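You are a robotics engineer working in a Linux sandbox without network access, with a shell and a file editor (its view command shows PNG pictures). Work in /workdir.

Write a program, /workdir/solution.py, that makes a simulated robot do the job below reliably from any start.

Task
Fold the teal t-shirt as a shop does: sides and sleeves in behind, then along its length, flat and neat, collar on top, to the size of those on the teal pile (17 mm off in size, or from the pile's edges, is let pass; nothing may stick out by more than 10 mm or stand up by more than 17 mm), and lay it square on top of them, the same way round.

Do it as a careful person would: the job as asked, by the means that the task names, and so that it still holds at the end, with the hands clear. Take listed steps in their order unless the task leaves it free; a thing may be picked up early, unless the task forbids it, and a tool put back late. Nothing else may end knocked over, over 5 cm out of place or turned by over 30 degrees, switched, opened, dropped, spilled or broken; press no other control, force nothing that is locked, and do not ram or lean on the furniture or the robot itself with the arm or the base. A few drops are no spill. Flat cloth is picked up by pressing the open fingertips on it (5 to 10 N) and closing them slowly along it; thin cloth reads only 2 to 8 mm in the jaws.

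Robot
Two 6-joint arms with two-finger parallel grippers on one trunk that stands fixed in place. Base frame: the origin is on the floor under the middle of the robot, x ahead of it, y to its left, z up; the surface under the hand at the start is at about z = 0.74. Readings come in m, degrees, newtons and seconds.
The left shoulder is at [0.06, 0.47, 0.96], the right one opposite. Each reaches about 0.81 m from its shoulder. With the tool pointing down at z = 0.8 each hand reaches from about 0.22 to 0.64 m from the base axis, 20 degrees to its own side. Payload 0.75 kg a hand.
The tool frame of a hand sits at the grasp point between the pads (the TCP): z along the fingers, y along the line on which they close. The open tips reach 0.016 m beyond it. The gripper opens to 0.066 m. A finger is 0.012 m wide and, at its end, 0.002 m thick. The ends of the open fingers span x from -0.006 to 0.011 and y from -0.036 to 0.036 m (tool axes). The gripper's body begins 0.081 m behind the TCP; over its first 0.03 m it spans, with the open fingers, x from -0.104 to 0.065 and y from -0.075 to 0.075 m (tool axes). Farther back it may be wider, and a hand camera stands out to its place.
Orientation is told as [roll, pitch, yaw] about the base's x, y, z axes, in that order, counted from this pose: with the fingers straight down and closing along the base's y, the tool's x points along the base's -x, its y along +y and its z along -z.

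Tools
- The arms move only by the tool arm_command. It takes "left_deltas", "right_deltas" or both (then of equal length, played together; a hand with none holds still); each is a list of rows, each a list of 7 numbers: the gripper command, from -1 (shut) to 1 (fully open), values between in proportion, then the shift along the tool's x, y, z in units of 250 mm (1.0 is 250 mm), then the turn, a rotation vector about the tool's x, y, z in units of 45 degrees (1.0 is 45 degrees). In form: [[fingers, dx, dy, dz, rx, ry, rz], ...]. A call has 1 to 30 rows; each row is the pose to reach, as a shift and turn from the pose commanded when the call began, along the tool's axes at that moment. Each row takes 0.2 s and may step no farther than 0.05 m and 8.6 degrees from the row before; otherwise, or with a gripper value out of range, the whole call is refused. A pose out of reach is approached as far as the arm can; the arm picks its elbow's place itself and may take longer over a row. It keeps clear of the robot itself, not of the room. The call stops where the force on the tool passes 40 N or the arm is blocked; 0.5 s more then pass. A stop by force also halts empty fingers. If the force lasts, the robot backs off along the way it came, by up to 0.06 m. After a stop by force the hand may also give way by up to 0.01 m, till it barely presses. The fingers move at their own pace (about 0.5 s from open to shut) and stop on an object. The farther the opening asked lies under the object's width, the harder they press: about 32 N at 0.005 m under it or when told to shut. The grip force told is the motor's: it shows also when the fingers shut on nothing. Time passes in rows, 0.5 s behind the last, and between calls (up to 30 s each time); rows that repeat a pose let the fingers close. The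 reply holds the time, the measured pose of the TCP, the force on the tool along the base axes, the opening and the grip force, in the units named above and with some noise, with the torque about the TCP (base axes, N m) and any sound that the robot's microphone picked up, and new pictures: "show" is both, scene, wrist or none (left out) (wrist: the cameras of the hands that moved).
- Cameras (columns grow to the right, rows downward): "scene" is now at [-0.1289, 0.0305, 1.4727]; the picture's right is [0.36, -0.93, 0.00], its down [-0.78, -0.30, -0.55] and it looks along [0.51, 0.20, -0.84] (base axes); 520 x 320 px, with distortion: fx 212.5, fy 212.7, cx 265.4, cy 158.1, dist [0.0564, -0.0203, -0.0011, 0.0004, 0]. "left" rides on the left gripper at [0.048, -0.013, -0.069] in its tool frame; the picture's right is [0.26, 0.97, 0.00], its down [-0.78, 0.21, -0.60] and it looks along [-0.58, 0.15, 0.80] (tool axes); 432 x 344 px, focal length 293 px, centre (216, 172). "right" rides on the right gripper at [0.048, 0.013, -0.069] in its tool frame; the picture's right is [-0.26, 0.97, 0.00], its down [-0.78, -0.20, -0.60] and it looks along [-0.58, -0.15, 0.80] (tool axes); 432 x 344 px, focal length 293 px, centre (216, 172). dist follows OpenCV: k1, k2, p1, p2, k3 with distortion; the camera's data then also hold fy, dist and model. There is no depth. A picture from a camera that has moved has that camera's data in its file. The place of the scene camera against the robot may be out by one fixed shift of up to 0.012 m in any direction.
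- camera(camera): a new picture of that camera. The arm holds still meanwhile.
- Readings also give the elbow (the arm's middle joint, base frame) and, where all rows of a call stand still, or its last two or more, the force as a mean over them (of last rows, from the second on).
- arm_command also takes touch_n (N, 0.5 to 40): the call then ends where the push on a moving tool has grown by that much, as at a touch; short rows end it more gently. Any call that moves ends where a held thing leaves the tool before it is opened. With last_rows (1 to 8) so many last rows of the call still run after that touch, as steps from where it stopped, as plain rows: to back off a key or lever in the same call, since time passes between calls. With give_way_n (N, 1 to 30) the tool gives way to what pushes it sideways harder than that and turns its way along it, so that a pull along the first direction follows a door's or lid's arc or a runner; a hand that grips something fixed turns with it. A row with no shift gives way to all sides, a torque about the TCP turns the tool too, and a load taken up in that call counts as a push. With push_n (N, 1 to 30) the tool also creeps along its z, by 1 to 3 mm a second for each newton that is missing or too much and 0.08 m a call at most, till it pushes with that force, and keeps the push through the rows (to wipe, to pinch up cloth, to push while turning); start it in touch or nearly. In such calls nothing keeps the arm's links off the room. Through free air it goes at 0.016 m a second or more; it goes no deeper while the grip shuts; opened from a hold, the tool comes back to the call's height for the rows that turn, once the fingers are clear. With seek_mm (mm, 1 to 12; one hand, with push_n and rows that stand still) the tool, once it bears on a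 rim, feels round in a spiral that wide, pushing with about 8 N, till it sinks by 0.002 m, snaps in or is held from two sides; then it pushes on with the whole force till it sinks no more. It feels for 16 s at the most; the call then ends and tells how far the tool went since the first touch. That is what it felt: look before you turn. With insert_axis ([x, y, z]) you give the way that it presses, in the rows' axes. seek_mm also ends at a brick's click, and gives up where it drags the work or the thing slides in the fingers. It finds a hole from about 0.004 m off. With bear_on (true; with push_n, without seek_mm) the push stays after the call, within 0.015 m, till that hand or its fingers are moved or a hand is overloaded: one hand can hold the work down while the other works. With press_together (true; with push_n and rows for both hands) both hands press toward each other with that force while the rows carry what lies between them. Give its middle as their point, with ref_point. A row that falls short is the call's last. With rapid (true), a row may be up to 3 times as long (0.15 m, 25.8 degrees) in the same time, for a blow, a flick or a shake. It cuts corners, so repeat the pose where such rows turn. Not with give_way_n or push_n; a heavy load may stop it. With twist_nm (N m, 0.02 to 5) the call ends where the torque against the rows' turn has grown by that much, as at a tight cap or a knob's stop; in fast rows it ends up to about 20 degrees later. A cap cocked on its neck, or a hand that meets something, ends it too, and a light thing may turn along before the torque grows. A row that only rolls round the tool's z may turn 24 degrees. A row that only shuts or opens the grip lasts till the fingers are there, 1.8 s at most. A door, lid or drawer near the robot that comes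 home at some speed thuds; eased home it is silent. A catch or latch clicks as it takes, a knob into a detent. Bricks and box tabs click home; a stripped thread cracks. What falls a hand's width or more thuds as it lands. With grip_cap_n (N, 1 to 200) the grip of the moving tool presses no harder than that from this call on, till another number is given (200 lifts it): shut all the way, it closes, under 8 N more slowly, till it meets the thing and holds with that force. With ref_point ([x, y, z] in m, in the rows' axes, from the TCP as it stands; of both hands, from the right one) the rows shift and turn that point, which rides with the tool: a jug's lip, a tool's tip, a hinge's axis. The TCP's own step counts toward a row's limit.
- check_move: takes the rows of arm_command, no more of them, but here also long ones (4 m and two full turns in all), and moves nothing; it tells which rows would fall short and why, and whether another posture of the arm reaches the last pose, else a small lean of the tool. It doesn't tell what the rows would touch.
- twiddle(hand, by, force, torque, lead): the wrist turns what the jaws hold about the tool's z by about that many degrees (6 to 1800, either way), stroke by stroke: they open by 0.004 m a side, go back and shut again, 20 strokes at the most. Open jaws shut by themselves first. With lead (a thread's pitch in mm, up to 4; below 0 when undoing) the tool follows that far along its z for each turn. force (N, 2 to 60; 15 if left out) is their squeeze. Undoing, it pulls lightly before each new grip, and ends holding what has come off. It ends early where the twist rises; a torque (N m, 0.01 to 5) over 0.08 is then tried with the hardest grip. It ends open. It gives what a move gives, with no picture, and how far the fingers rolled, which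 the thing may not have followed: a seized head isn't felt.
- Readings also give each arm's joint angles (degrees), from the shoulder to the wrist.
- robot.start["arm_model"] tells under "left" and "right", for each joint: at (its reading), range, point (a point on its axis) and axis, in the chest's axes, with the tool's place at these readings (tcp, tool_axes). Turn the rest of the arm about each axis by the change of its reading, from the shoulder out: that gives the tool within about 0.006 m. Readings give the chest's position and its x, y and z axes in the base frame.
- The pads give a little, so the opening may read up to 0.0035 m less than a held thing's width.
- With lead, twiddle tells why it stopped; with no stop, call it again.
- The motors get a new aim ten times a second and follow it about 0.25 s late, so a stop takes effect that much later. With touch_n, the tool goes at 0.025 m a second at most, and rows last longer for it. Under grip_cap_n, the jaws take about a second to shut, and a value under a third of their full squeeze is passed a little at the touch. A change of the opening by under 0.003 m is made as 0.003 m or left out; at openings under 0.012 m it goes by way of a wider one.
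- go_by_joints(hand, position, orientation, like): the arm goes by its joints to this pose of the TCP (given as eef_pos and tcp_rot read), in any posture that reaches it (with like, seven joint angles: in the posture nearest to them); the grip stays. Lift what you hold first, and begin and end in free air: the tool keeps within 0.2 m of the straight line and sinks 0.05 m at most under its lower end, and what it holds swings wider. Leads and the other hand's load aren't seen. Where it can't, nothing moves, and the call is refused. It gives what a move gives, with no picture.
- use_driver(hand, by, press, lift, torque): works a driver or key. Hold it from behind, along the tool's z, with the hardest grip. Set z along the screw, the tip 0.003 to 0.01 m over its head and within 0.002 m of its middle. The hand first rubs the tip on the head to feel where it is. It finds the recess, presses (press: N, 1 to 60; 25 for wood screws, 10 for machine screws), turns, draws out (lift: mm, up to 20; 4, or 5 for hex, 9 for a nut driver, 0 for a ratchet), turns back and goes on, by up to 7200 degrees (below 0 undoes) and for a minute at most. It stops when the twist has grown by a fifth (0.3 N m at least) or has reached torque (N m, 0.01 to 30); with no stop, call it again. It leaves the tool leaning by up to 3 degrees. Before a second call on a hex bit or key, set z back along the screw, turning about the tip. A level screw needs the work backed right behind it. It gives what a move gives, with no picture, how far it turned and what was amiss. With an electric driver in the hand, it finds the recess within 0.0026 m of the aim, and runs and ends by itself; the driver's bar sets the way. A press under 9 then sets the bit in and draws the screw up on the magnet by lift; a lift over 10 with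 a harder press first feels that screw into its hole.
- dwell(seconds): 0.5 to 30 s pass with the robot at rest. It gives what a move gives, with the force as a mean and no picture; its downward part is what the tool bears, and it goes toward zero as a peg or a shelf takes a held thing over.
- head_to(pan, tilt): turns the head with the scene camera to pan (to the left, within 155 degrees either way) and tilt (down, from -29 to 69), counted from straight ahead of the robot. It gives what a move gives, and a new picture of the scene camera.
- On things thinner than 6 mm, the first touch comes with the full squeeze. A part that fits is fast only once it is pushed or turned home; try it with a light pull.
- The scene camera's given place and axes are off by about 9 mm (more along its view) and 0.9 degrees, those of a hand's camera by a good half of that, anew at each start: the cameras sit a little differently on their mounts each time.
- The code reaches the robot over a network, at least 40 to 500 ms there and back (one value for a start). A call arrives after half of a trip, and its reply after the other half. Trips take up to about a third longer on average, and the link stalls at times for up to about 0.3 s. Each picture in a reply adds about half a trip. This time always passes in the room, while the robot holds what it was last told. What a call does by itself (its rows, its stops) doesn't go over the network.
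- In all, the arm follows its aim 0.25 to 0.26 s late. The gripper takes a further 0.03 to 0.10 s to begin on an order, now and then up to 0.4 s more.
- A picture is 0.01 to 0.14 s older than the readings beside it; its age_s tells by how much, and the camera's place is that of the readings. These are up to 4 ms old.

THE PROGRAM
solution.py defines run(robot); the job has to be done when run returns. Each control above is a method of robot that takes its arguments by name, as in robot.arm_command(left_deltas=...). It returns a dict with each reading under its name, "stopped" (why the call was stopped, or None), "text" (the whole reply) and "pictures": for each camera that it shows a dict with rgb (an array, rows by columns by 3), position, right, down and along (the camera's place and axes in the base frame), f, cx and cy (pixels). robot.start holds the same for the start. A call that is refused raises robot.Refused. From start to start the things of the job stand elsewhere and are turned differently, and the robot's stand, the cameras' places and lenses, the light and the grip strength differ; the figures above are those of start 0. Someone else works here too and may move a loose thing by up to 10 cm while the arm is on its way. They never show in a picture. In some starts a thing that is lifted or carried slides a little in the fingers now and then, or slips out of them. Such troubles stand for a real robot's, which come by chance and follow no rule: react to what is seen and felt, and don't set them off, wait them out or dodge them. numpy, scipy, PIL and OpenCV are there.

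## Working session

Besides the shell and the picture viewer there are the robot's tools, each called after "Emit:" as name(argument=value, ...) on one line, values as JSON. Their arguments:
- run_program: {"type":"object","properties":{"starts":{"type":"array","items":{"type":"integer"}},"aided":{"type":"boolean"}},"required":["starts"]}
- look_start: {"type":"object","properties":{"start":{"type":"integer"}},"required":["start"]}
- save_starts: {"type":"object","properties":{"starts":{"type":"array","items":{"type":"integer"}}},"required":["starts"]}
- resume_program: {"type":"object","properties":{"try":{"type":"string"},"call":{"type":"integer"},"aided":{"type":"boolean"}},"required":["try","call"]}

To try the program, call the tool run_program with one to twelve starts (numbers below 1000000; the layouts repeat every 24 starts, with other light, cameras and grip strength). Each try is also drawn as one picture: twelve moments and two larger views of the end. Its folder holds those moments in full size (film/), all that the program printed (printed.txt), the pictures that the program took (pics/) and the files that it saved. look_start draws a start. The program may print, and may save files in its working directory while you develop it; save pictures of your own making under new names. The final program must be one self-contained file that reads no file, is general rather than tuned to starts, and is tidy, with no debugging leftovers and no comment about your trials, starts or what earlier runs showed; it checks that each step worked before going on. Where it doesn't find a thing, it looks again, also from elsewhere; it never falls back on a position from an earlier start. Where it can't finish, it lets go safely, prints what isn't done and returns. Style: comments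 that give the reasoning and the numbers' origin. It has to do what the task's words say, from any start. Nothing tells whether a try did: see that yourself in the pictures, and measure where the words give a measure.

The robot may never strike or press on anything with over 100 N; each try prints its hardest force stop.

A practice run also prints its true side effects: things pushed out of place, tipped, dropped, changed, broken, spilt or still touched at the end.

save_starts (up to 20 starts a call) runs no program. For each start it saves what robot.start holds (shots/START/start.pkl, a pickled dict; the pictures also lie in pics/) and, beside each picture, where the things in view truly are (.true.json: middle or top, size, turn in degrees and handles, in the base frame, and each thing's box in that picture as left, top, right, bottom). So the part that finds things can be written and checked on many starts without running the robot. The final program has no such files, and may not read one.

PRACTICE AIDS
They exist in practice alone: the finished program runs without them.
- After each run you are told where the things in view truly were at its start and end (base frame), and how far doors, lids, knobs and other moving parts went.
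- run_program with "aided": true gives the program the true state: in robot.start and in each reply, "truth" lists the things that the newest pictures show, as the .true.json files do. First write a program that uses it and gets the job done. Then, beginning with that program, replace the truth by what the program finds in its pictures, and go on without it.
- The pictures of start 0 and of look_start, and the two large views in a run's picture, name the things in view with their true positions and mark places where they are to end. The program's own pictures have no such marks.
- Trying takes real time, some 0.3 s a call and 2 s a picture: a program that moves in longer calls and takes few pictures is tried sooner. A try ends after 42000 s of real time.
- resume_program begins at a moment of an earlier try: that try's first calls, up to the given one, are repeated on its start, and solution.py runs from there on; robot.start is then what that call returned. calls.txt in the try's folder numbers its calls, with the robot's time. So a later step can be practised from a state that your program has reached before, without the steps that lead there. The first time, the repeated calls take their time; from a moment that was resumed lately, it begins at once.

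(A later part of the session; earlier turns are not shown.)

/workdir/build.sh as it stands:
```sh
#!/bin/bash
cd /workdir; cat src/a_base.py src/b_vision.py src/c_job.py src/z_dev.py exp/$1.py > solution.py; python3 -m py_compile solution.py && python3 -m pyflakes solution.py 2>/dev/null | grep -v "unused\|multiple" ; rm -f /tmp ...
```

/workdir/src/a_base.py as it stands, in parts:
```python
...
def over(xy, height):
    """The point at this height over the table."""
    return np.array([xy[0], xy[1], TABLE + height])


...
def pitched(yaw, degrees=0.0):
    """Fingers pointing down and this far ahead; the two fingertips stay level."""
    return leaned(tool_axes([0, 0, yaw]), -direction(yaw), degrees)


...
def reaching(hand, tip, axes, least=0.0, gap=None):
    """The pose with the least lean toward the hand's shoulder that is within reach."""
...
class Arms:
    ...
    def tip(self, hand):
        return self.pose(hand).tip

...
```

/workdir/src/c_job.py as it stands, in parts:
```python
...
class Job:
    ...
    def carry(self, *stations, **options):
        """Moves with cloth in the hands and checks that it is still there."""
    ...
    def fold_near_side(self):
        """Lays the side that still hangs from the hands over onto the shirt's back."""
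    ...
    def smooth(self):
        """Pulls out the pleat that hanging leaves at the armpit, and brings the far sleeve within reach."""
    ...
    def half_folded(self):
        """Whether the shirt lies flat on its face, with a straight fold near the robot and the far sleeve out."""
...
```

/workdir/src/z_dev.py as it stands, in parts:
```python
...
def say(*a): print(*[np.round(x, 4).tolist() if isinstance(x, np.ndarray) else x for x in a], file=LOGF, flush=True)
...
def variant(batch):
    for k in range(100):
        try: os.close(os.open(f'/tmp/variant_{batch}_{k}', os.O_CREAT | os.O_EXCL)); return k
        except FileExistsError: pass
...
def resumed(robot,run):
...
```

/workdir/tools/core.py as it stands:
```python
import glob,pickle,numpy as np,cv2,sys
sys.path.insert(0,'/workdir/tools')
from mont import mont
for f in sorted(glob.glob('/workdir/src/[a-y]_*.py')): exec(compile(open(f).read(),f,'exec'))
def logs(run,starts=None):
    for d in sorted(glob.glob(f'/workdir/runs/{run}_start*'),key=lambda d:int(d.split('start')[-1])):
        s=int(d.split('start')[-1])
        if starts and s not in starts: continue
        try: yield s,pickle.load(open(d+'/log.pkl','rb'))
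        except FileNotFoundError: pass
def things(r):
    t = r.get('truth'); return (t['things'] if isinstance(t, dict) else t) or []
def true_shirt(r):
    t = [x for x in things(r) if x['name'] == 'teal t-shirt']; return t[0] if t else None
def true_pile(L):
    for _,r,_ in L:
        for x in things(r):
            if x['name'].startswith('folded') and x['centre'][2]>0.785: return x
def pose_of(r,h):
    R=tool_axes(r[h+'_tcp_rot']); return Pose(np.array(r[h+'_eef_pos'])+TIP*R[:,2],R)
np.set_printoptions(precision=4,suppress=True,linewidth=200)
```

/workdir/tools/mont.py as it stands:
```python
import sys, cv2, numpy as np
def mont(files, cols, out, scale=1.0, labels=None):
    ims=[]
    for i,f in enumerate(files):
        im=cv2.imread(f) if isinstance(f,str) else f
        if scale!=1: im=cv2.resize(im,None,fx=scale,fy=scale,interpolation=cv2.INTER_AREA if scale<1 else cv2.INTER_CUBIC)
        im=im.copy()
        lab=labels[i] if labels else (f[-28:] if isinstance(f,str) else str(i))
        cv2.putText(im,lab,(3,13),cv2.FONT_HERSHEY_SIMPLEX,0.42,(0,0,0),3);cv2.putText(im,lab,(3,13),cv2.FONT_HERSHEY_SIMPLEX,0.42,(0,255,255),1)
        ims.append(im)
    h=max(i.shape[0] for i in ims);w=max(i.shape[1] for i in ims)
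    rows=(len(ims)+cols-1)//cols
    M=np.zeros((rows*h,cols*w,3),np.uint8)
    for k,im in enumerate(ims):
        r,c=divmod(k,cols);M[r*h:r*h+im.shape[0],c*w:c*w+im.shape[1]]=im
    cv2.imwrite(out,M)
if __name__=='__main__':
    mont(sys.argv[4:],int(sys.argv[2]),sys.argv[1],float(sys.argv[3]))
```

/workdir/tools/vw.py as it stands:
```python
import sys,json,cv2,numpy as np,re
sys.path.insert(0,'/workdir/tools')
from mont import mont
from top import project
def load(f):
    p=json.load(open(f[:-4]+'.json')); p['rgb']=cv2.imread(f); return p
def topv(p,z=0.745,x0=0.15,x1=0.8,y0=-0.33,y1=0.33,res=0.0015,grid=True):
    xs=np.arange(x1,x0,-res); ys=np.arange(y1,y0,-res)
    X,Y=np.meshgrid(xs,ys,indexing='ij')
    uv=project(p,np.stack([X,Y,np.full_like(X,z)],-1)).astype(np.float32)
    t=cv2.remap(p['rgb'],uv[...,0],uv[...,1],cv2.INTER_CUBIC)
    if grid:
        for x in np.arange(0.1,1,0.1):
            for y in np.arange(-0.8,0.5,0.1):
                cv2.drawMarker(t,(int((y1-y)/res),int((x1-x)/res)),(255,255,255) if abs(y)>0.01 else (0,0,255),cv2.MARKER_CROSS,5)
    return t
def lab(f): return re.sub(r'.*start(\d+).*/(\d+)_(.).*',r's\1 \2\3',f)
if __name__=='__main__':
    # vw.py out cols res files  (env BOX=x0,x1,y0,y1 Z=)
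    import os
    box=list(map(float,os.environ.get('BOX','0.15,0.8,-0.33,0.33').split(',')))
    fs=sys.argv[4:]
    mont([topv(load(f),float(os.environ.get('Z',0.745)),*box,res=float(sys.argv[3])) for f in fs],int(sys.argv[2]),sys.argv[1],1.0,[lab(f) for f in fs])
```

View /tmp/a.png

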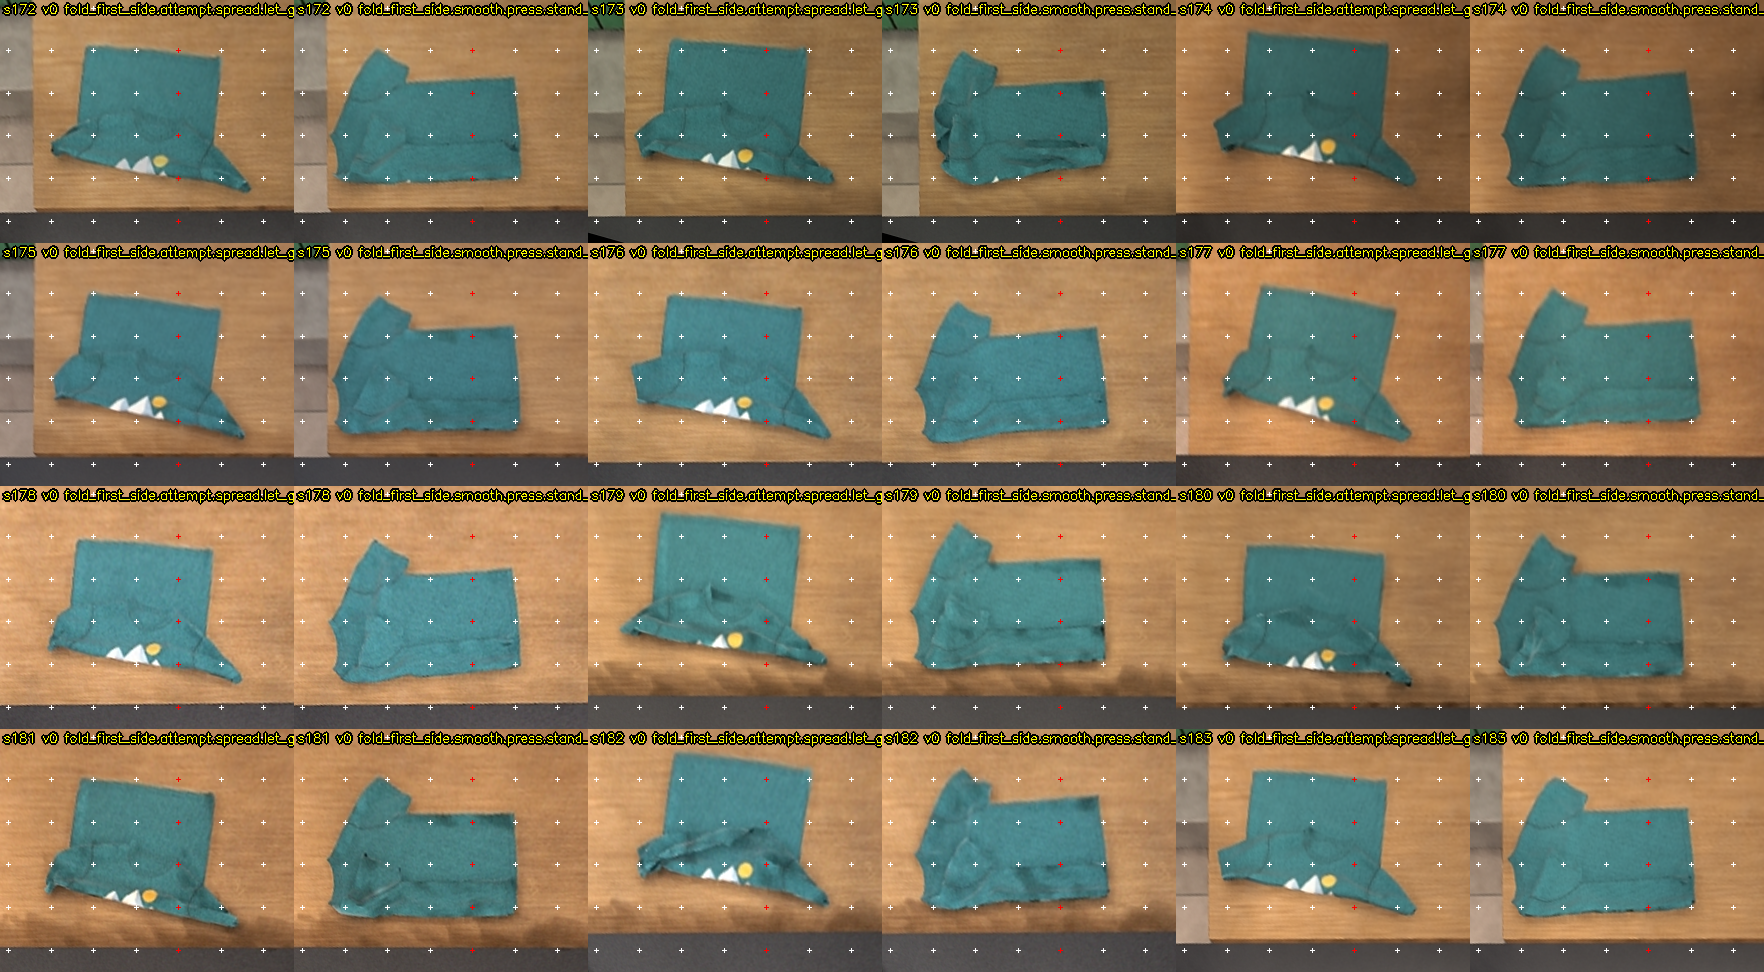

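```bash
cd /workdir && cat > tools/y1.py <<'E'
exec(open('tools/core.py').read())
for run in sys.argv[1].split(','):
  for s,L in logs(run):
    k=[i for i,(t,r,_) in enumerate(L) if 'lay_crosswise' in t][:4]
    if len(k)<4: continue
    out=[]
    for i in k:
        r=L[i][1]; T=true_shirt(r); tip=pose_of(r,'left').tip
        out.append(np.round(1000*(np.array(T['neck'])-tip)).astype(int).tolist() if T else None)
    r=L[k[0]][1]; T=true_shirt(r); tip=pose_of(r,'left').tip
    print(run,s,out,'cuff',np.round(1000*(np.array(T['own_corners'][2])-tip)).astype(int),r['left_finger_gap'])
E
python3 tools/y1.py 064,065,069,073; python3 tools/pics.py /tmp/a.png 6 0.7 073 'l:pinch_open_side.pinch both:1,l:pinch_open_side.pinch!:0'
```

```text
064 120 [[56, 89, -270], [55, 77, -273], [90, 67, -270], [130, 75, -180]] cuff [  7  -7 -32] 0.0011
064 121 [[54, 78, -220], [52, 66, -226], [45, 60, -228], [75, 78, -180]] cuff [ -1 -21  16] 0.0022
064 123 [[51, 17, -253], [58, 13, -254], [76, 22, -254], [78, 70, -182]] cuff [  7 -10   1] 0.0021
064 125 [[3, 106, -249], [-5, 89, -261], [16, 77, -265], [115, 83, -182]] cuff [-3 14 -9] 0.0022
064 128 [[19, 87, -262], [-8, 81, -268], [-1, 47, -278], [143, 67, -180]] cuff [-1 12 -6] 0.0014
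064 131 [[42, 89, -249], [46, 84, -254], [56, 81, -260], [94, 68, -180]] cuff [-10  22  -3] 0.002
064 134 [[70, 62, -250], [62, 65, -253], [44, 52, -250], [130, 67, -180]] cuff [  4 -26 -15] 0.0018
064 135 [[62, 40, -248], [73, 31, -248], [98, 14, -243], [97, 78, -182]] cuff [-2  2  2] 0.003
064 136 [[39, 74, -235], [62, 58, -238], [65, 58, -241], [87, 69, -179]] cuff [ 8 -7  4] 0.0029
064 138 [[-15, 95, -268], [-4, 87, -274], [45, 71, -278], [134, 71, -180]] cuff [ 10  13 -15] 0.0016
064 139 [[41, 98, -239], [42, 87, -249], [61, 79, -253], [96, 73, -181]] cuff [-4 15 -4] 0.002
065 144 [[26, -40, -254], [54, -4, -255], [65, -10, -255], [79, 66, -181]] cuff [ 4 -1 -9] 0.0022
065 145 [[12, -31, -257], [17, -32, -259], [43, -31, -254], [122, 60, -179]] cuff [  4 -17   2] 0.0019
065 146 [[56, -8, -247], [60, 4, -247], [78, -4, -239], [106, 56, -181]] cuff [  1 -22   7] 0.0024
065 147 [[11, 90, -261], [52, 69, -265], [46, 73, -265], [104, 48, -179]] cuff [ 13 -13 -25] 0.0014
065 148 [[39, 7, -251], [49, 4, -250], [73, -13, -243], [89, 58, -182]] cuff [ 0 -7  4] 0.0024
065 149 [[22, 3, -258], [44, -7, -257], [73, -8, -254], [84, 75, -181]] cuff [ -3  -6 -14] 0.0025
065 150 [[53, -42, -259], [62, -36, -260], [75, -20, -257], [105, 61, -179]] cuff [ 5 -2 -8] 0.0024
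065 151 [[12, 105, -251], [14, 93, -257], [59, 78, -259], [112, 72, -181]] cuff [-1 16 -9] 0.0019
065 152 [[57, 35, -255], [68, 41, -255], [58, 49, -256], [92, 55, -185]] cuff [  7  -4 -12] 0.003
065 153 [[65, 2, -254], [75, -7, -253], [93, -24, -247], [101, 69, -181]] cuff [ 1  3 -4] 0.0026
065 154 [[41, 9, -255], [44, 6, -259], [73, -5, -257], [90, 73, -177]] cuff [16 -2 -5] 0.003
065 155 [[72, 34, -252], [75, 26, -252], [92, 2, -250], [88, 66, -182]] cuff [0 3 0] 0.0026
069 156 [[45, -13, -259], [51, -8, -263], [53, 4, -263], [88, 55, -181]] cuff [ 1  3 -6] 0.0024
069 157 [[27, 79, -242], [64, 45, -245], [71, 41, -249], [89, 58, -180]] cuff [ 2 -3  1] 0.0026
069 158 [[12, 68, -239], [-40, 35, -245], [-36, 12, -243], [171, 41, -181]] cuff [  0 -23  11] 0.0018
069 159 [[38, 62, -255], [49, 60, -255], [33, 68, -262], [96, 69, -179]] cuff [-5 15 -2] 0.0017
069 160 [[22, -1, -247], [32, -10, -246], [58, -18, -243], [85, 69, -177]] cuff [17 -8 -3] 0.0034
069 161 [[82, 58, -261], [51, 79, -268], [93, 60, -263], [115, 58, -183]] cuff [  7  -6 -21] 0.0013
069 162 [[66, 16, -252], [69, 27, -256], [75, 37, -260], [87, 65, -178]] cuff [-3 18 -1] 0.0031
069 163 [[47, -4, -243], [34, -11, -248], [43, -6, -253], [78, 63, -182]] cuff [ 7 -4 -3] 0.0026
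069 168 [[38, -27, -262], [39, -33, -262], [67, -31, -257], [106, 49, -179]] cuff [-2 -4 -8] 0.0028
069 170 [[69, 36, -234], [71, 41, -234], [83, 36, -230], [96, 80, -179]] cuff [-6  2  6] 0.0025
069 171 [[28, 3, -257], [42, -4, -257], [72, 3, -253], [95, 49, -180]] cuff [ 5 -2 -4] 0.0023
073 172 [[-1, 102, -238], [14, 92, -243], [49, 88, -238], [108, 72, -178]] cuff [  9 -12   0] 0.0018
073 173 [[13, -11, -245], [10, -23, -246], [34, -25, -249], [101, -14, -176]] cuff [  4  -6 -10] 0.0029
073 174 [[34, -31, -252], [43, -29, -253], [44, -47, -249], [95, 68, -178]] cuff [  3 -13   9] 0.0028
073 175 [[13, 102, -262], [12, 88, -269], [54, 78, -267], [130, 70, -180]] cuff [ 11   8 -13] 0.0016
073 176 [[53, 5, -266], [66, 6, -266], [86, -12, -260], [109, 61, -180]] cuff [ 6  1 -8] 0.0025
073 177 [[56, 32, -258], [68, 22, -258], [77, 15, -258], [107, 74, -181]] cuff [ 3  2 -6] 0.0022
073 178 [[30, -1, -262], [49, -1, -262], [65, -6, -261], [106, 56, -176]] cuff [ 5  1 -9] 0.0026
073 179 [[62, 46, -260], [66, 27, -262], [74, 37, -265], [105, 65, -180]] cuff [  0  13 -11] 0.0021
073 180 [[28, -49, -238], [24, -48, -245], [62, -35, -243], [93, 14, -139]] cuff [-12  -3 -10] 0.0029
073 181 [[9, 98, -260], [28, 90, -262], [42, 87, -264], [121, 75, -181]] cuff [-1  9 -7] 0.0017
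073 182 [[36, 3, -250], [45, 1, -250], [56, -25, -242], [100, 59, -180]] cuff [  7 -22   2] 0.0019
073 183 [[47, -23, -254], [56, -19, -253], [72, -23, -250], [103, 69, -180]] cuff [-2 -4  6] 0.0029
```

View /tmp/a.png

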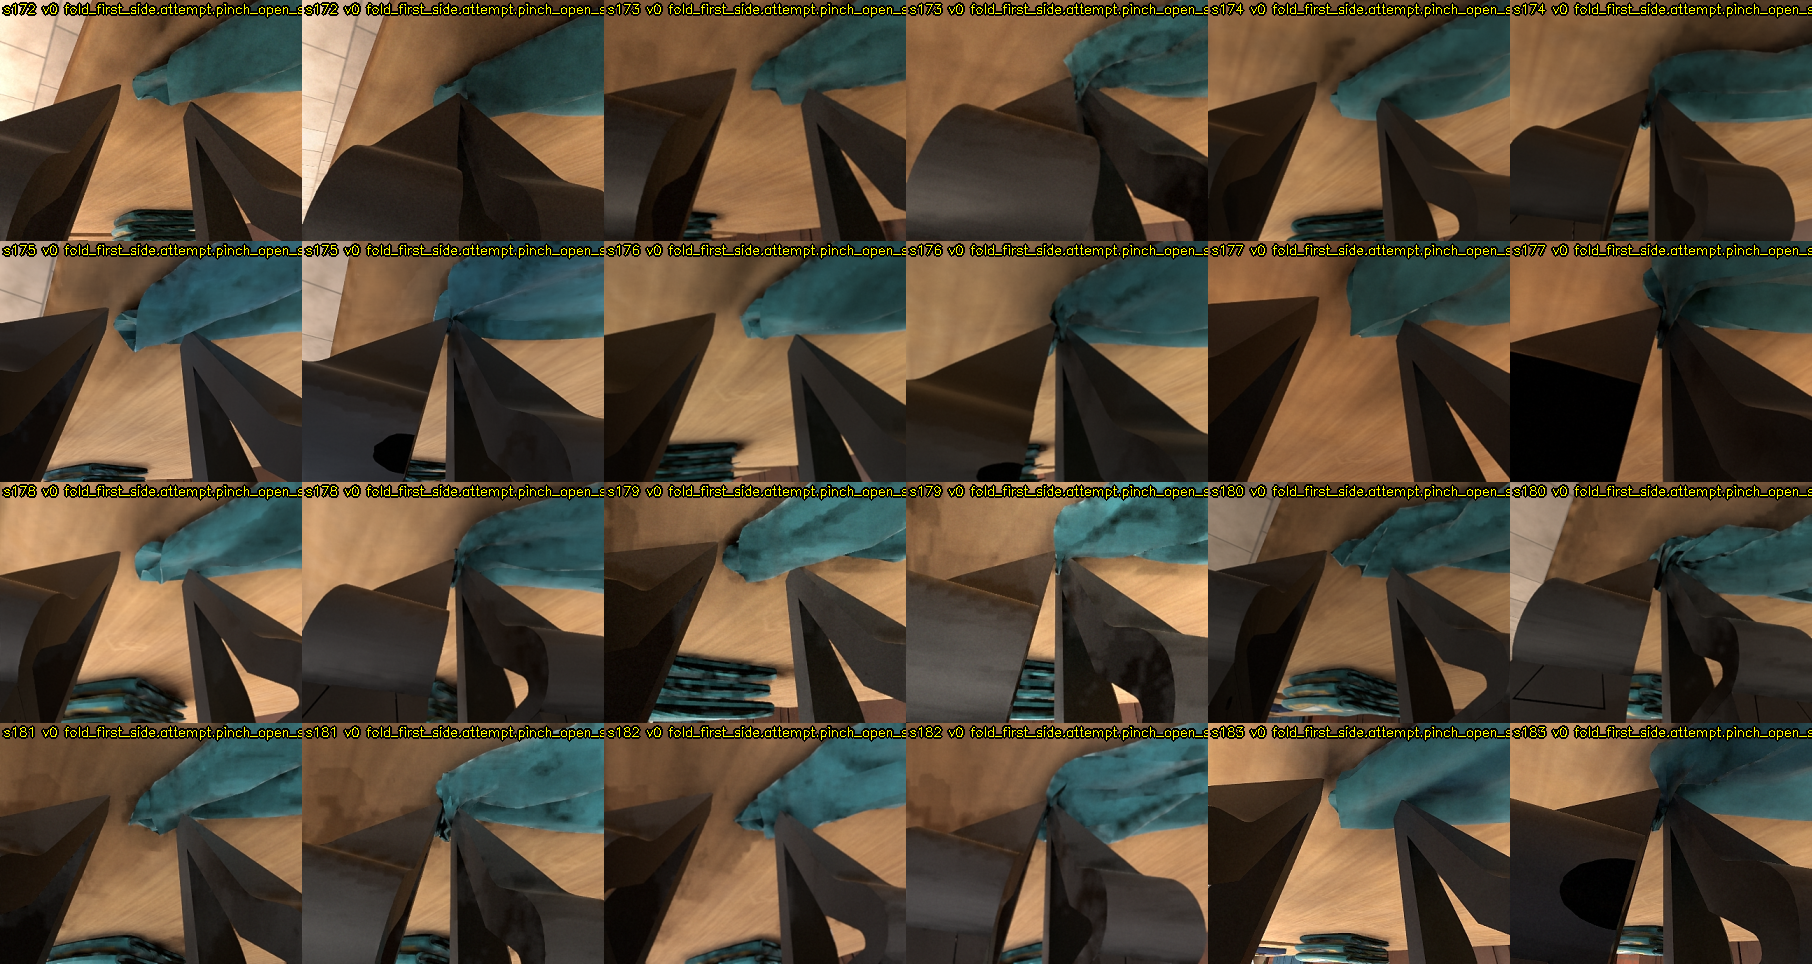

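```bash
cd /workdir && cat > exp/t1.py <<'E'
def hanging(x, height, lean=0, hem_ahead=0.0, hem_lower=0.083, twist=0, span=0.285):
    half = math.sqrt(span ** 2 - hem_lower ** 2) / 2
    return {'left': reaching('left', over((x, 0.01 + half), height), pitched(twist - 75), lean),
            'right': reaching('right', over((x + hem_ahead, 0.01 - half), height - hem_lower), pitched(-60), lean)}
def job(robot):
    j,s,t=resumed(robot,'073'); v=variant('t1_%d'%s); say('variant',v)
    def rep(tag):
        T=true_shirt(j.arms.reading); say('NECK',tag,np.round(1000*(np.array(T['neck'])-j.arms.tip('left'))).astype(int),np.round(1000*(np.array(T['own_corners'][3])-j.arms.tip('left'))).astype(int),j.arms.reading['left_joint angles'][6])
    def go(tag,*st,**k): j.carry(*st,st[-1],show='scene',**k); rep(tag)
    rep('start')
    if v==0:
        go('tw80',hanging(0.5,0.52,45,twist=80))
        go('tw140',hanging(0.5,0.52,45,twist=140))
        go('tw0',hanging(0.5,0.52,45))
        go('hemup',hanging(0.5,0.47,45,hem_lower=-0.05,span=0.31))
        go('hemup tw80',hanging(0.5,0.47,45,hem_lower=-0.05,span=0.31,twist=80))
        go('back tw80',hanging(0.5,0.52,45,twist=80))
        go('tw0',hanging(0.5,0.52,45))
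    if v==1:
        go('tw80',hanging(0.5,0.52,45,twist=80))
        go('far',hanging(0.69, 0.51, 60,twist=80), hanging(0.69, 0.47, 60,twist=80), step=0.04)
        go('drawn',hanging(0.48, 0.33, 25, 0.015, 0.08, span=0.305,twist=80), hanging(0.25, 0.19, 0, 0.025, 0.072, span=0.32,twist=30), step=0.04)
        j.fold_near_side(); j.smooth(); j.half_folded()
E
./build.sh t1; rm -f /tmp/variant_t1_*
```

```text
(no output)
```

Emit:
resume_program(try="073_start173", call=22, aided=true)

```text
start 173: the program ran to its end; ended at 91 s after 7 calls; force stops 0; side effects: souvenir tee is still touched; picture: runs/078_start173/film.png
truly, at the start (base frame, m): teal t-shirt middle [0.4, -0.067, 0.768], its own corners (two of the hem, then the upper outer ends) [[0.336, -0.052, 0.742], [0.368, -0.138, 0.742], [0.4, -0.164, 0.741], [0.352, 0.013, 0.741]], the middle of its top edge [0.5, -0.083, 0.742], 20% lying open; folded teal t-shirt middle [0.392, -0.641, 0.792], turned -77.0 degrees; folded teal t-shirt middle [0.398, -0.644, 0.771], turned -75.0 degrees; folded teal t-shirt middle [0.402, -0.635, 0.75], turned -78.0 degrees
truly, at the end (base frame, m): teal t-shirt middle [0.506, 0.067, 1.015], its own corners (two of the hem, then the upper outer ends) [[0.509, -0.148, 0.864], [0.506, -0.131, 1.151], [0.507, 0.14, 1.238], [0.502, 0.167, 0.775]], the middle of its top edge [0.521, 0.12, 0.999], 11% lying open
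```

Emit:
resume_program(try="073_start173", call=22, aided=true)

```text
start 173: the program ran to its end; ended at 102 s after 8 calls; force stops 0; side effects: none; picture: runs/079_start173/film.png
truly, at the start (base frame, m): teal t-shirt middle [0.4, -0.067, 0.768], its own corners (two of the hem, then the upper outer ends) [[0.336, -0.052, 0.742], [0.368, -0.138, 0.742], [0.4, -0.164, 0.741], [0.352, 0.013, 0.741]], the middle of its top edge [0.5, -0.083, 0.742], 20% lying open; folded teal t-shirt middle [0.392, -0.641, 0.792], turned -77.0 degrees; folded teal t-shirt middle [0.398, -0.644, 0.771], turned -75.0 degrees; folded teal t-shirt middle [0.402, -0.635, 0.75], turned -78.0 degrees
truly, at the end (base frame, m): teal t-shirt middle [0.395, 0.133, 0.747], its own corners (two of the hem, then the upper outer ends) [[0.525, -0.072, 0.742], [0.352, -0.084, 0.76], [0.432, 0.253, 0.747], [0.571, 0.252, 0.743]], the middle of its top edge [0.376, 0.245, 0.746], 62% lying open; folded teal t-shirt middle [0.392, -0.641, 0.792], turned -77.0 degrees; folded teal t-shirt middle [0.398, -0.644, 0.771], turned -75.0 degrees; folded teal t-shirt middle [0.402, -0.635, 0.75], turned -78.0 degrees
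```

```bash
cd /workdir; grep -h "NECK\|half_folded\|MISHAP\|variant" runs/07[89]_start173/log.txt
```

```text
variant 0
NECK start [13, -11, -245] [1, 28, -464] -38.0
NECK tw80 [-4, -36, -246] [-30, 13, -469] 40.8
NECK tw140 [8, -45, -233] [-36, 7, -454] 101.0
NECK tw0 [8, -27, -248] [11, 20, -470] -38.2
NECK hemup [16, -30, -231] [7, -143, -412] -39.6
NECK hemup tw80 [8, -21, -247] [-4, -193, -424] 39.8
NECK back tw80 [16, -33, -248] [-18, 12, -472] 41.0
NECK tw0 [16, -26, -250] [-5, 22, -473] -38.1
variant 1
NECK start [13, -11, -245] [1, 28, -464] -38.0
NECK tw80 [-4, -36, -246] [-30, 13, -469] 40.8
NECK far [0, -41, -252] [23, -7, -459] 32.5
NECK drawn [97, -27, -167] [309, 26, -179] 13.5
  > half_folded -> False
```

```bash
cd /workdir && CROP=110,0,330,200 python3 tools/pics.py /tmp/a.png 6 1.4 073 's:lay_crosswise:0' ; CROP=110,0,330,200 python3 tools/pics.py /tmp/b.png 6 1.4 078 's:go'; python3 -c "
import cv2,numpy as np
a,b=cv2.imread('/tmp/a.png'),cv2.imread('/tmp/b.png'); cv2.imwrite('/tmp/a.png',np.vstack([a,b]))"
```

```text
(no output)
```

View /tmp/a.png

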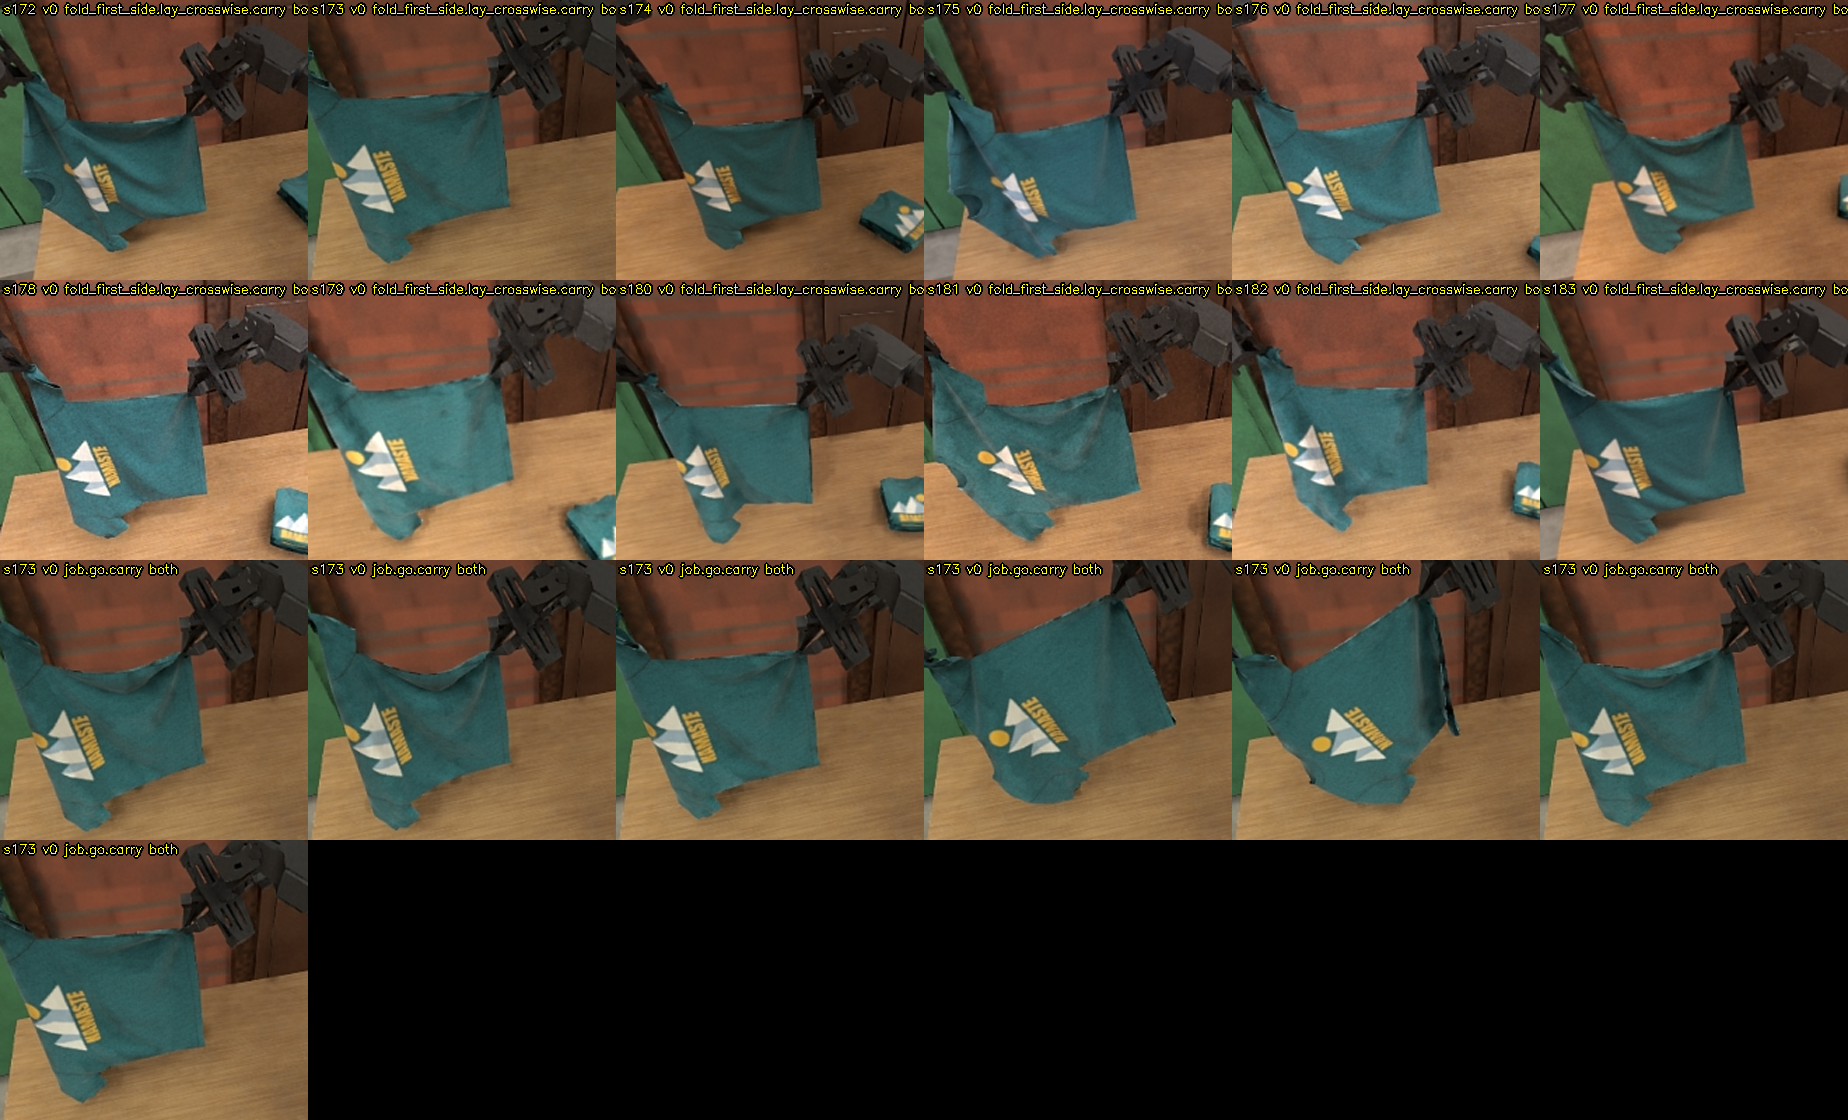

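```bash
cd /workdir && cat > exp/t2.py <<'E'
def hanging(x, height, lean=0, hem_ahead=0.0, hem_lower=0.083, twist=0, span=0.285,y=0.01):
    half = math.sqrt(span ** 2 - hem_lower ** 2) / 2
    return {'left': reaching('left', over((x, y + half), height), pitched(twist - 75), lean),
            'right': reaching('right', over((x + hem_ahead, y - half), height - hem_lower), pitched(-60), lean)}
def job(robot):
    j,s,t=resumed(robot,'073'); v=variant('t2_%d'%s); say('variant',v)
    def rep(tag):
        T=true_shirt(j.arms.reading); d=lambda p,h:np.round(1000*(np.array(p)-j.arms.tip(h))).astype(int)
        say('NECK',tag,d(T['neck'],'left'),'cuff',d(T['own_corners'][3],'left'),'hem',d(T['own_corners'][0],'right'))
    def go(tag,*st,**k): j.carry(*st,st[-1],show='scene',**k); rep(tag)
    rep('start')
    if v==0:
        for span in (0.285,0.32):
          for hl in (0.06,0.04,0.02,0.0,-0.03,0.0,0.02,0.04,0.06,0.083):
            go(f'{span} {hl}',hanging(0.5,0.5,45,hem_lower=hl,span=span))
E
./build.sh t2; rm -f /tmp/variant_t2_*
```

```text
(no output)
```

Emit:
resume_program(try="073_start173", call=22, aided=true)

```text
start 173: the program ran to its end; ended at 99 s after 20 calls; force stops 0; side effects: souvenir tee is still touched; picture: runs/080_start173/film.png
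truly, at the start (base frame, m): teal t-shirt middle [0.4, -0.067, 0.768], its own corners (two of the hem, then the upper outer ends) [[0.336, -0.052, 0.742], [0.368, -0.138, 0.742], [0.4, -0.164, 0.741], [0.352, 0.013, 0.741]], the middle of its top edge [0.5, -0.083, 0.742], 20% lying open; folded teal t-shirt middle [0.392, -0.641, 0.792], turned -77.0 degrees; folded teal t-shirt middle [0.398, -0.644, 0.771], turned -75.0 degrees; folded teal t-shirt middle [0.402, -0.635, 0.75], turned -78.0 degrees
truly, at the end (base frame, m): teal t-shirt middle [0.501, 0.059, 1.011], its own corners (two of the hem, then the upper outer ends) [[0.492, -0.135, 0.848], [0.503, -0.147, 1.132], [0.503, 0.155, 1.215], [0.478, 0.125, 0.775]], the middle of its top edge [0.537, 0.134, 0.991], 12% lying open
```

```bash
cd /workdir; grep -h "NECK\|half_folded\|MISHAP\|variant" runs/080_start173/log.txt;  CROP=80,0,330,200 python3 tools/pics.py /tmp/a.png 5 1.3 080 's:go'
```

```text
variant 0
NECK start [13, -11, -245] cuff [1, 28, -464] hem [20, -10, -295]
NECK 0.285 0.06 [13, -28, -242] cuff [6, 6, -465] hem [19, -39, -293]
NECK 0.285 0.04 [25, -36, -239] cuff [-4, -35, -461] hem [9, -65, -288]
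NECK 0.285 0.02 [36, -34, -237] cuff [-6, -63, -455] hem [16, -82, -283]
NECK 0.285 0.0 [45, -25, -236] cuff [-7, -92, -447] hem [18, -98, -277]
NECK 0.285 -0.03 [47, -23, -235] cuff [3, -114, -440] hem [23, -109, -270]
NECK 0.285 0.0 [44, -16, -237] cuff [-6, -100, -444] hem [-12, -85, -279]
NECK 0.285 0.02 [48, -16, -239] cuff [-2, -54, -458] hem [9, -77, -284]
NECK 0.285 0.04 [39, -19, -241] cuff [-1, -28, -462] hem [6, -60, -289]
NECK 0.285 0.06 [30, -21, -242] cuff [-7, -4, -464] hem [1, -41, -293]
NECK 0.285 0.083 [21, -18, -244] cuff [-9, 25, -465] hem [-6, -18, -294]
NECK 0.32 0.06 [34, -26, -236] cuff [-34, -62, -448] hem [-10, -14, -294]
NECK 0.32 0.04 [37, -35, -231] cuff [-21, -76, -442] hem [-5, -38, -292]
NECK 0.32 0.02 [37, -34, -229] cuff [-15, -91, -436] hem [-6, -55, -289]
NECK 0.32 0.0 [35, -34, -226] cuff [-9, -104, -428] hem [-6, -70, -286]
NECK 0.32 -0.03 [35, -37, -221] cuff [1, -123, -416] hem [-3, -91, -279]
NECK 0.32 0.0 [37, -24, -228] cuff [-5, -89, -434] hem [1, -70, -286]
NECK 0.32 0.02 [36, -26, -231] cuff [-10, -70, -440] hem [-3, -53, -290]
NECK 0.32 0.04 [36, -23, -233] cuff [-12, -53, -444] hem [-4, -34, -293]
NECK 0.32 0.06 [38, -27, -233] cuff [-19, -39, -446] hem [-6, -15, -294]
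NECK 0.32 0.083 [38, -27, -234] cuff [-21, -25, -450] hem [-8, 8, -293]
```

View /tmp/a.png

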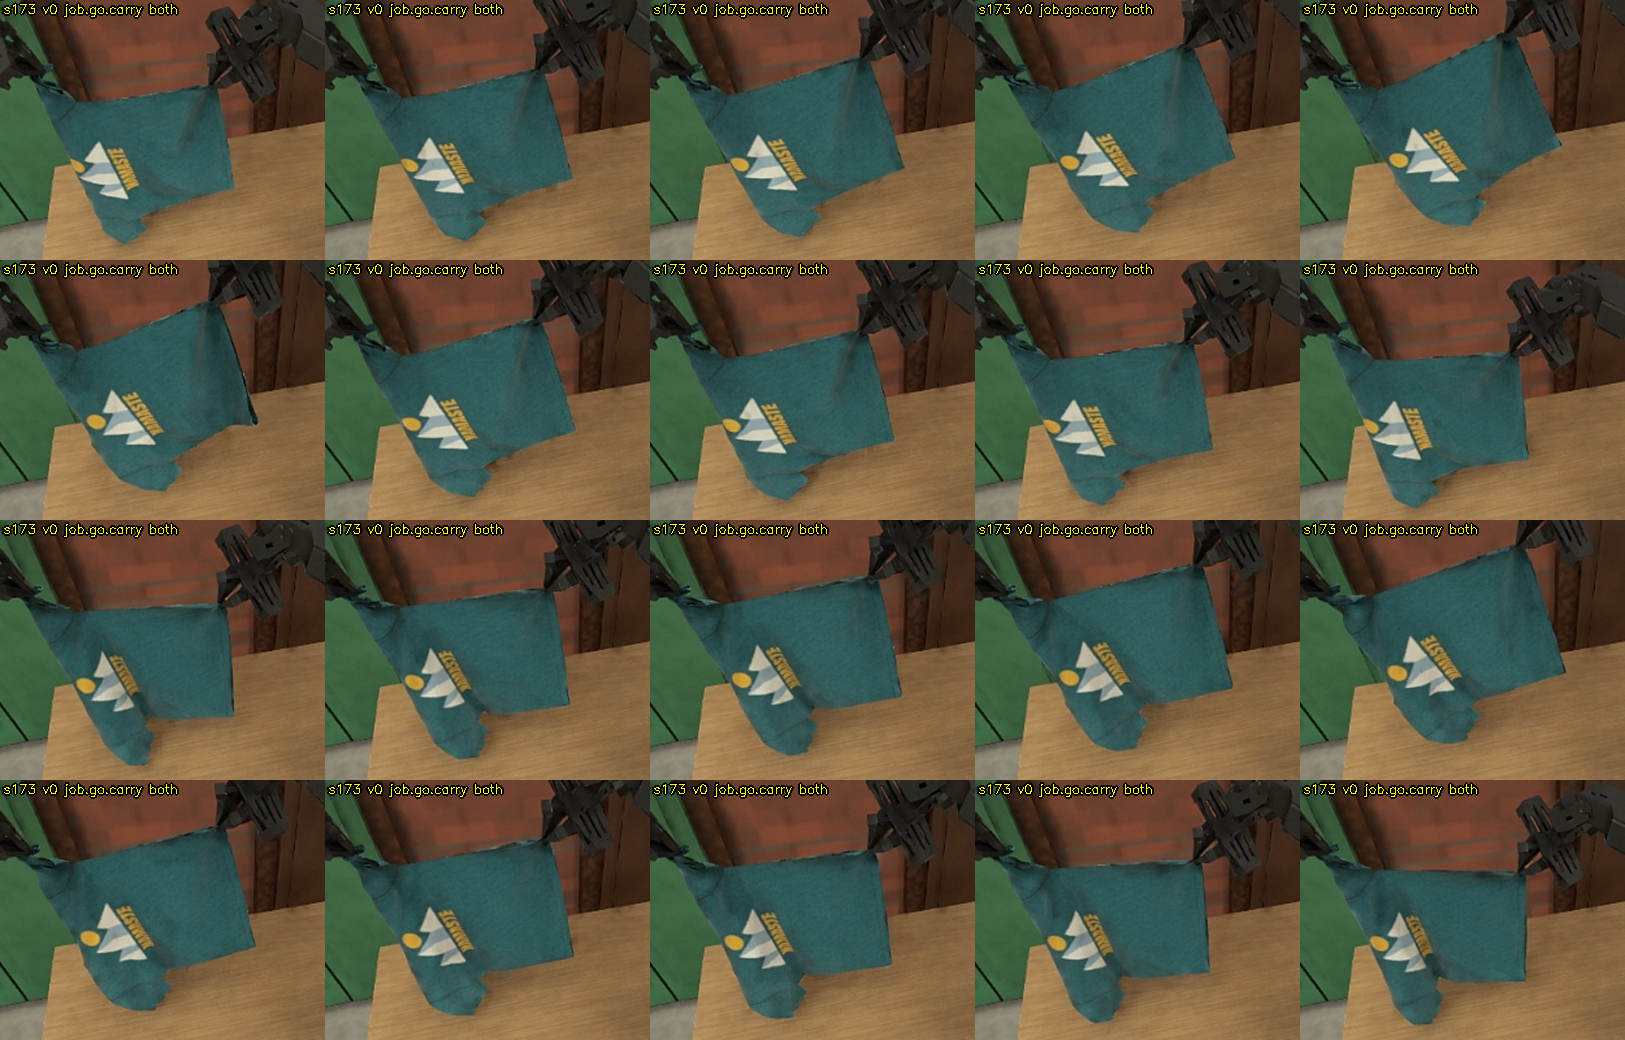

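```bash
cd /workdir && cat > exp/t3.py <<'E'
def hanging(x, height, lean=0, hem_ahead=0.0, hem_lower=0.083, twist=0, span=0.285,y=0.01):
    half = math.sqrt(span ** 2 - hem_lower ** 2) / 2
    return {'left': reaching('left', over((x, y + half), height), pitched(twist - 75), lean),
            'right': reaching('right', over((x + hem_ahead, y - half), height - hem_lower), pitched(-60), lean)}
def job(robot):
    j,s,t=resumed(robot,'073'); v=variant('t3_%d'%s); say('variant',v)
    def rep(tag):
        T=true_shirt(j.arms.reading); d=lambda p,h:np.round(1000*(np.array(p)-j.arms.tip(h))).astype(int)
        say('NECK',tag,d(T['neck'],'left'),'cuff',d(T['own_corners'][3],'left'),'hem',d(T['own_corners'][0],'right'))
    def go(tag,*st,**k): j.carry(*st,show='scene',**k); rep(tag)
    a,b,y,h=[(0.04,0.065,0.03,0.5),(0.02,0.05,0.04,0.49),(0.04,0.04,0.02,0.5)][v]
    go('far',hanging(0.5,0.51,45,hem_lower=a),hanging(0.68, h, 60,hem_lower=a,y=y), hanging(0.68, h-0.04, 60,hem_lower=a,y=y), step=0.04)
    go('mid',hanging(0.48, 0.32, 25, 0.015, b, span=0.3,y=(y+0.01)/2), step=0.04)
    go('drawn',hanging(0.25, 0.19, 0, 0.025, 0.072, span=0.32), step=0.04)
    j.fold_near_side(); j.smooth(); j.half_folded()
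E
./build.sh t3; rm -f /tmp/variant_t3_*
```

```text
(no output)
```

Emit:
resume_program(try="073_start173", call=22, aided=true)

```text
start 173: the program ran to its end; ended at 99 s after 8 calls; force stops 0; side effects: none; picture: runs/081_start173/film.png
truly, at the start (base frame, m): teal t-shirt middle [0.4, -0.067, 0.768], its own corners (two of the hem, then the upper outer ends) [[0.336, -0.052, 0.742], [0.368, -0.138, 0.742], [0.4, -0.164, 0.741], [0.352, 0.013, 0.741]], the middle of its top edge [0.5, -0.083, 0.742], 20% lying open; folded teal t-shirt middle [0.392, -0.641, 0.792], turned -77.0 degrees; folded teal t-shirt middle [0.398, -0.644, 0.771], turned -75.0 degrees; folded teal t-shirt middle [0.402, -0.635, 0.75], turned -78.0 degrees
truly, at the end (base frame, m): teal t-shirt middle [0.4, 0.126, 0.747], its own corners (two of the hem, then the upper outer ends) [[0.528, -0.087, 0.742], [0.366, -0.094, 0.755], [0.427, 0.242, 0.747], [0.582, 0.219, 0.742]], the middle of its top edge [0.376, 0.281, 0.748], 66% lying open; folded teal t-shirt middle [0.392, -0.641, 0.792], turned -77.0 degrees; folded teal t-shirt middle [0.398, -0.644, 0.771], turned -75.0 degrees; folded teal t-shirt middle [0.402, -0.635, 0.75], turned -78.0 degrees
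```

Emit:
resume_program(try="073_start173", call=22, aided=true)

```text
start 173: the program ran to its end; ended at 99 s after 8 calls; force stops 0; side effects: none; picture: runs/082_start173/film.png
truly, at the start (base frame, m): teal t-shirt middle [0.4, -0.067, 0.768], its own corners (two of the hem, then the upper outer ends) [[0.336, -0.052, 0.742], [0.368, -0.138, 0.742], [0.4, -0.164, 0.741], [0.352, 0.013, 0.741]], the middle of its top edge [0.5, -0.083, 0.742], 20% lying open; folded teal t-shirt middle [0.392, -0.641, 0.792], turned -77.0 degrees; folded teal t-shirt middle [0.398, -0.644, 0.771], turned -75.0 degrees; folded teal t-shirt middle [0.402, -0.635, 0.75], turned -78.0 degrees
truly, at the end (base frame, m): teal t-shirt middle [0.399, 0.126, 0.746], its own corners (two of the hem, then the upper outer ends) [[0.534, -0.089, 0.742], [0.361, -0.093, 0.759], [0.431, 0.249, 0.746], [0.577, 0.207, 0.741]], the middle of its top edge [0.353, 0.324, 0.742], 70% lying open; folded teal t-shirt middle [0.392, -0.641, 0.792], turned -77.0 degrees; folded teal t-shirt middle [0.398, -0.644, 0.771], turned -75.0 degrees; folded teal t-shirt middle [0.402, -0.635, 0.75], turned -78.0 degrees
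```

Emit:
resume_program(try="073_start173", call=22, aided=true)

```text
start 173: the program ran to its end; ended at 99 s after 8 calls; force stops 0; side effects: none; picture: runs/083_start173/film.png
truly, at the start (base frame, m): teal t-shirt middle [0.4, -0.067, 0.768], its own corners (two of the hem, then the upper outer ends) [[0.336, -0.052, 0.742], [0.368, -0.138, 0.742], [0.4, -0.164, 0.741], [0.352, 0.013, 0.741]], the middle of its top edge [0.5, -0.083, 0.742], 20% lying open; folded teal t-shirt middle [0.392, -0.641, 0.792], turned -77.0 degrees; folded teal t-shirt middle [0.398, -0.644, 0.771], turned -75.0 degrees; folded teal t-shirt middle [0.402, -0.635, 0.75], turned -78.0 degrees
truly, at the end (base frame, m): teal t-shirt middle [0.398, 0.127, 0.745], its own corners (two of the hem, then the upper outer ends) [[0.53, -0.09, 0.742], [0.368, -0.096, 0.757], [0.433, 0.245, 0.747], [0.578, 0.228, 0.741]], the middle of its top edge [0.345, 0.323, 0.742], 70% lying open; folded teal t-shirt middle [0.392, -0.641, 0.792], turned -77.0 degrees; folded teal t-shirt middle [0.398, -0.644, 0.771], turned -75.0 degrees; folded teal t-shirt middle [0.402, -0.635, 0.75], turned -78.0 degrees
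```

```bash
cd /workdir; grep -h "NECK\|_folded\|body_frame\|MISHAP\|variant\|slack" runs/08[123]_start173/log.txt; for r in 081 082 083; do BOX=0.15,0.75,-0.27,0.42 python3 tools/pics.py /tmp/$r.png 5 1.0 $r 'top:go:1,top:go:2,top:fold_near_side.let_go,top:smooth.press.stand:0'; done; python3 -c "
import cv2,numpy as np
cv2.imwrite('/tmp/a.png',np.vstack([cv2.imread(f'/tmp/{r}.png') for r in ('081','082','083')]))"
```

```text
variant 0
NECK far [51, -25, -242] cuff [36, -45, -450] hem [43, -63, -281]
NECK mid [58, -6, -228] cuff [209, -18, -304] hem [63, -25, -236]
NECK drawn [96, 18, -175] cuff [320, 18, -183] hem [215, -4, -112]
  > body_frame -> F(0.342,0.244,-90.2) 0.4024
  > body_frame -> F(0.343,0.326,-86.3) 0.4325
  > half_folded -> True
variant 1
NECK far [59, -16, -237] cuff [35, -88, -433] hem [74, -69, -273]
NECK mid [64, 28, -222] cuff [203, -50, -304] hem [41, -32, -251]
NECK drawn [75, 70, -183] cuff [318, -7, -184] hem [215, -1, -112]
  > body_frame -> F(0.343,0.250,-90.7) 0.4071
  > body_frame -> F(0.341,0.332,-85.8) 0.4398
  > half_folded -> True
variant 2
NECK far [50, -25, -241] cuff [31, -52, -443] hem [46, -62, -282]
NECK mid [64, 9, -224] cuff [206, -35, -304] hem [37, -38, -261]
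NECK drawn [71, 72, -182] cuff [319, 3, -183] hem [204, -13, -115]
  > body_frame -> F(0.349,0.253,-92.6) 0.4139
  > body_frame -> F(0.339,0.334,-85.8) 0.4432
  > half_folded -> True
```

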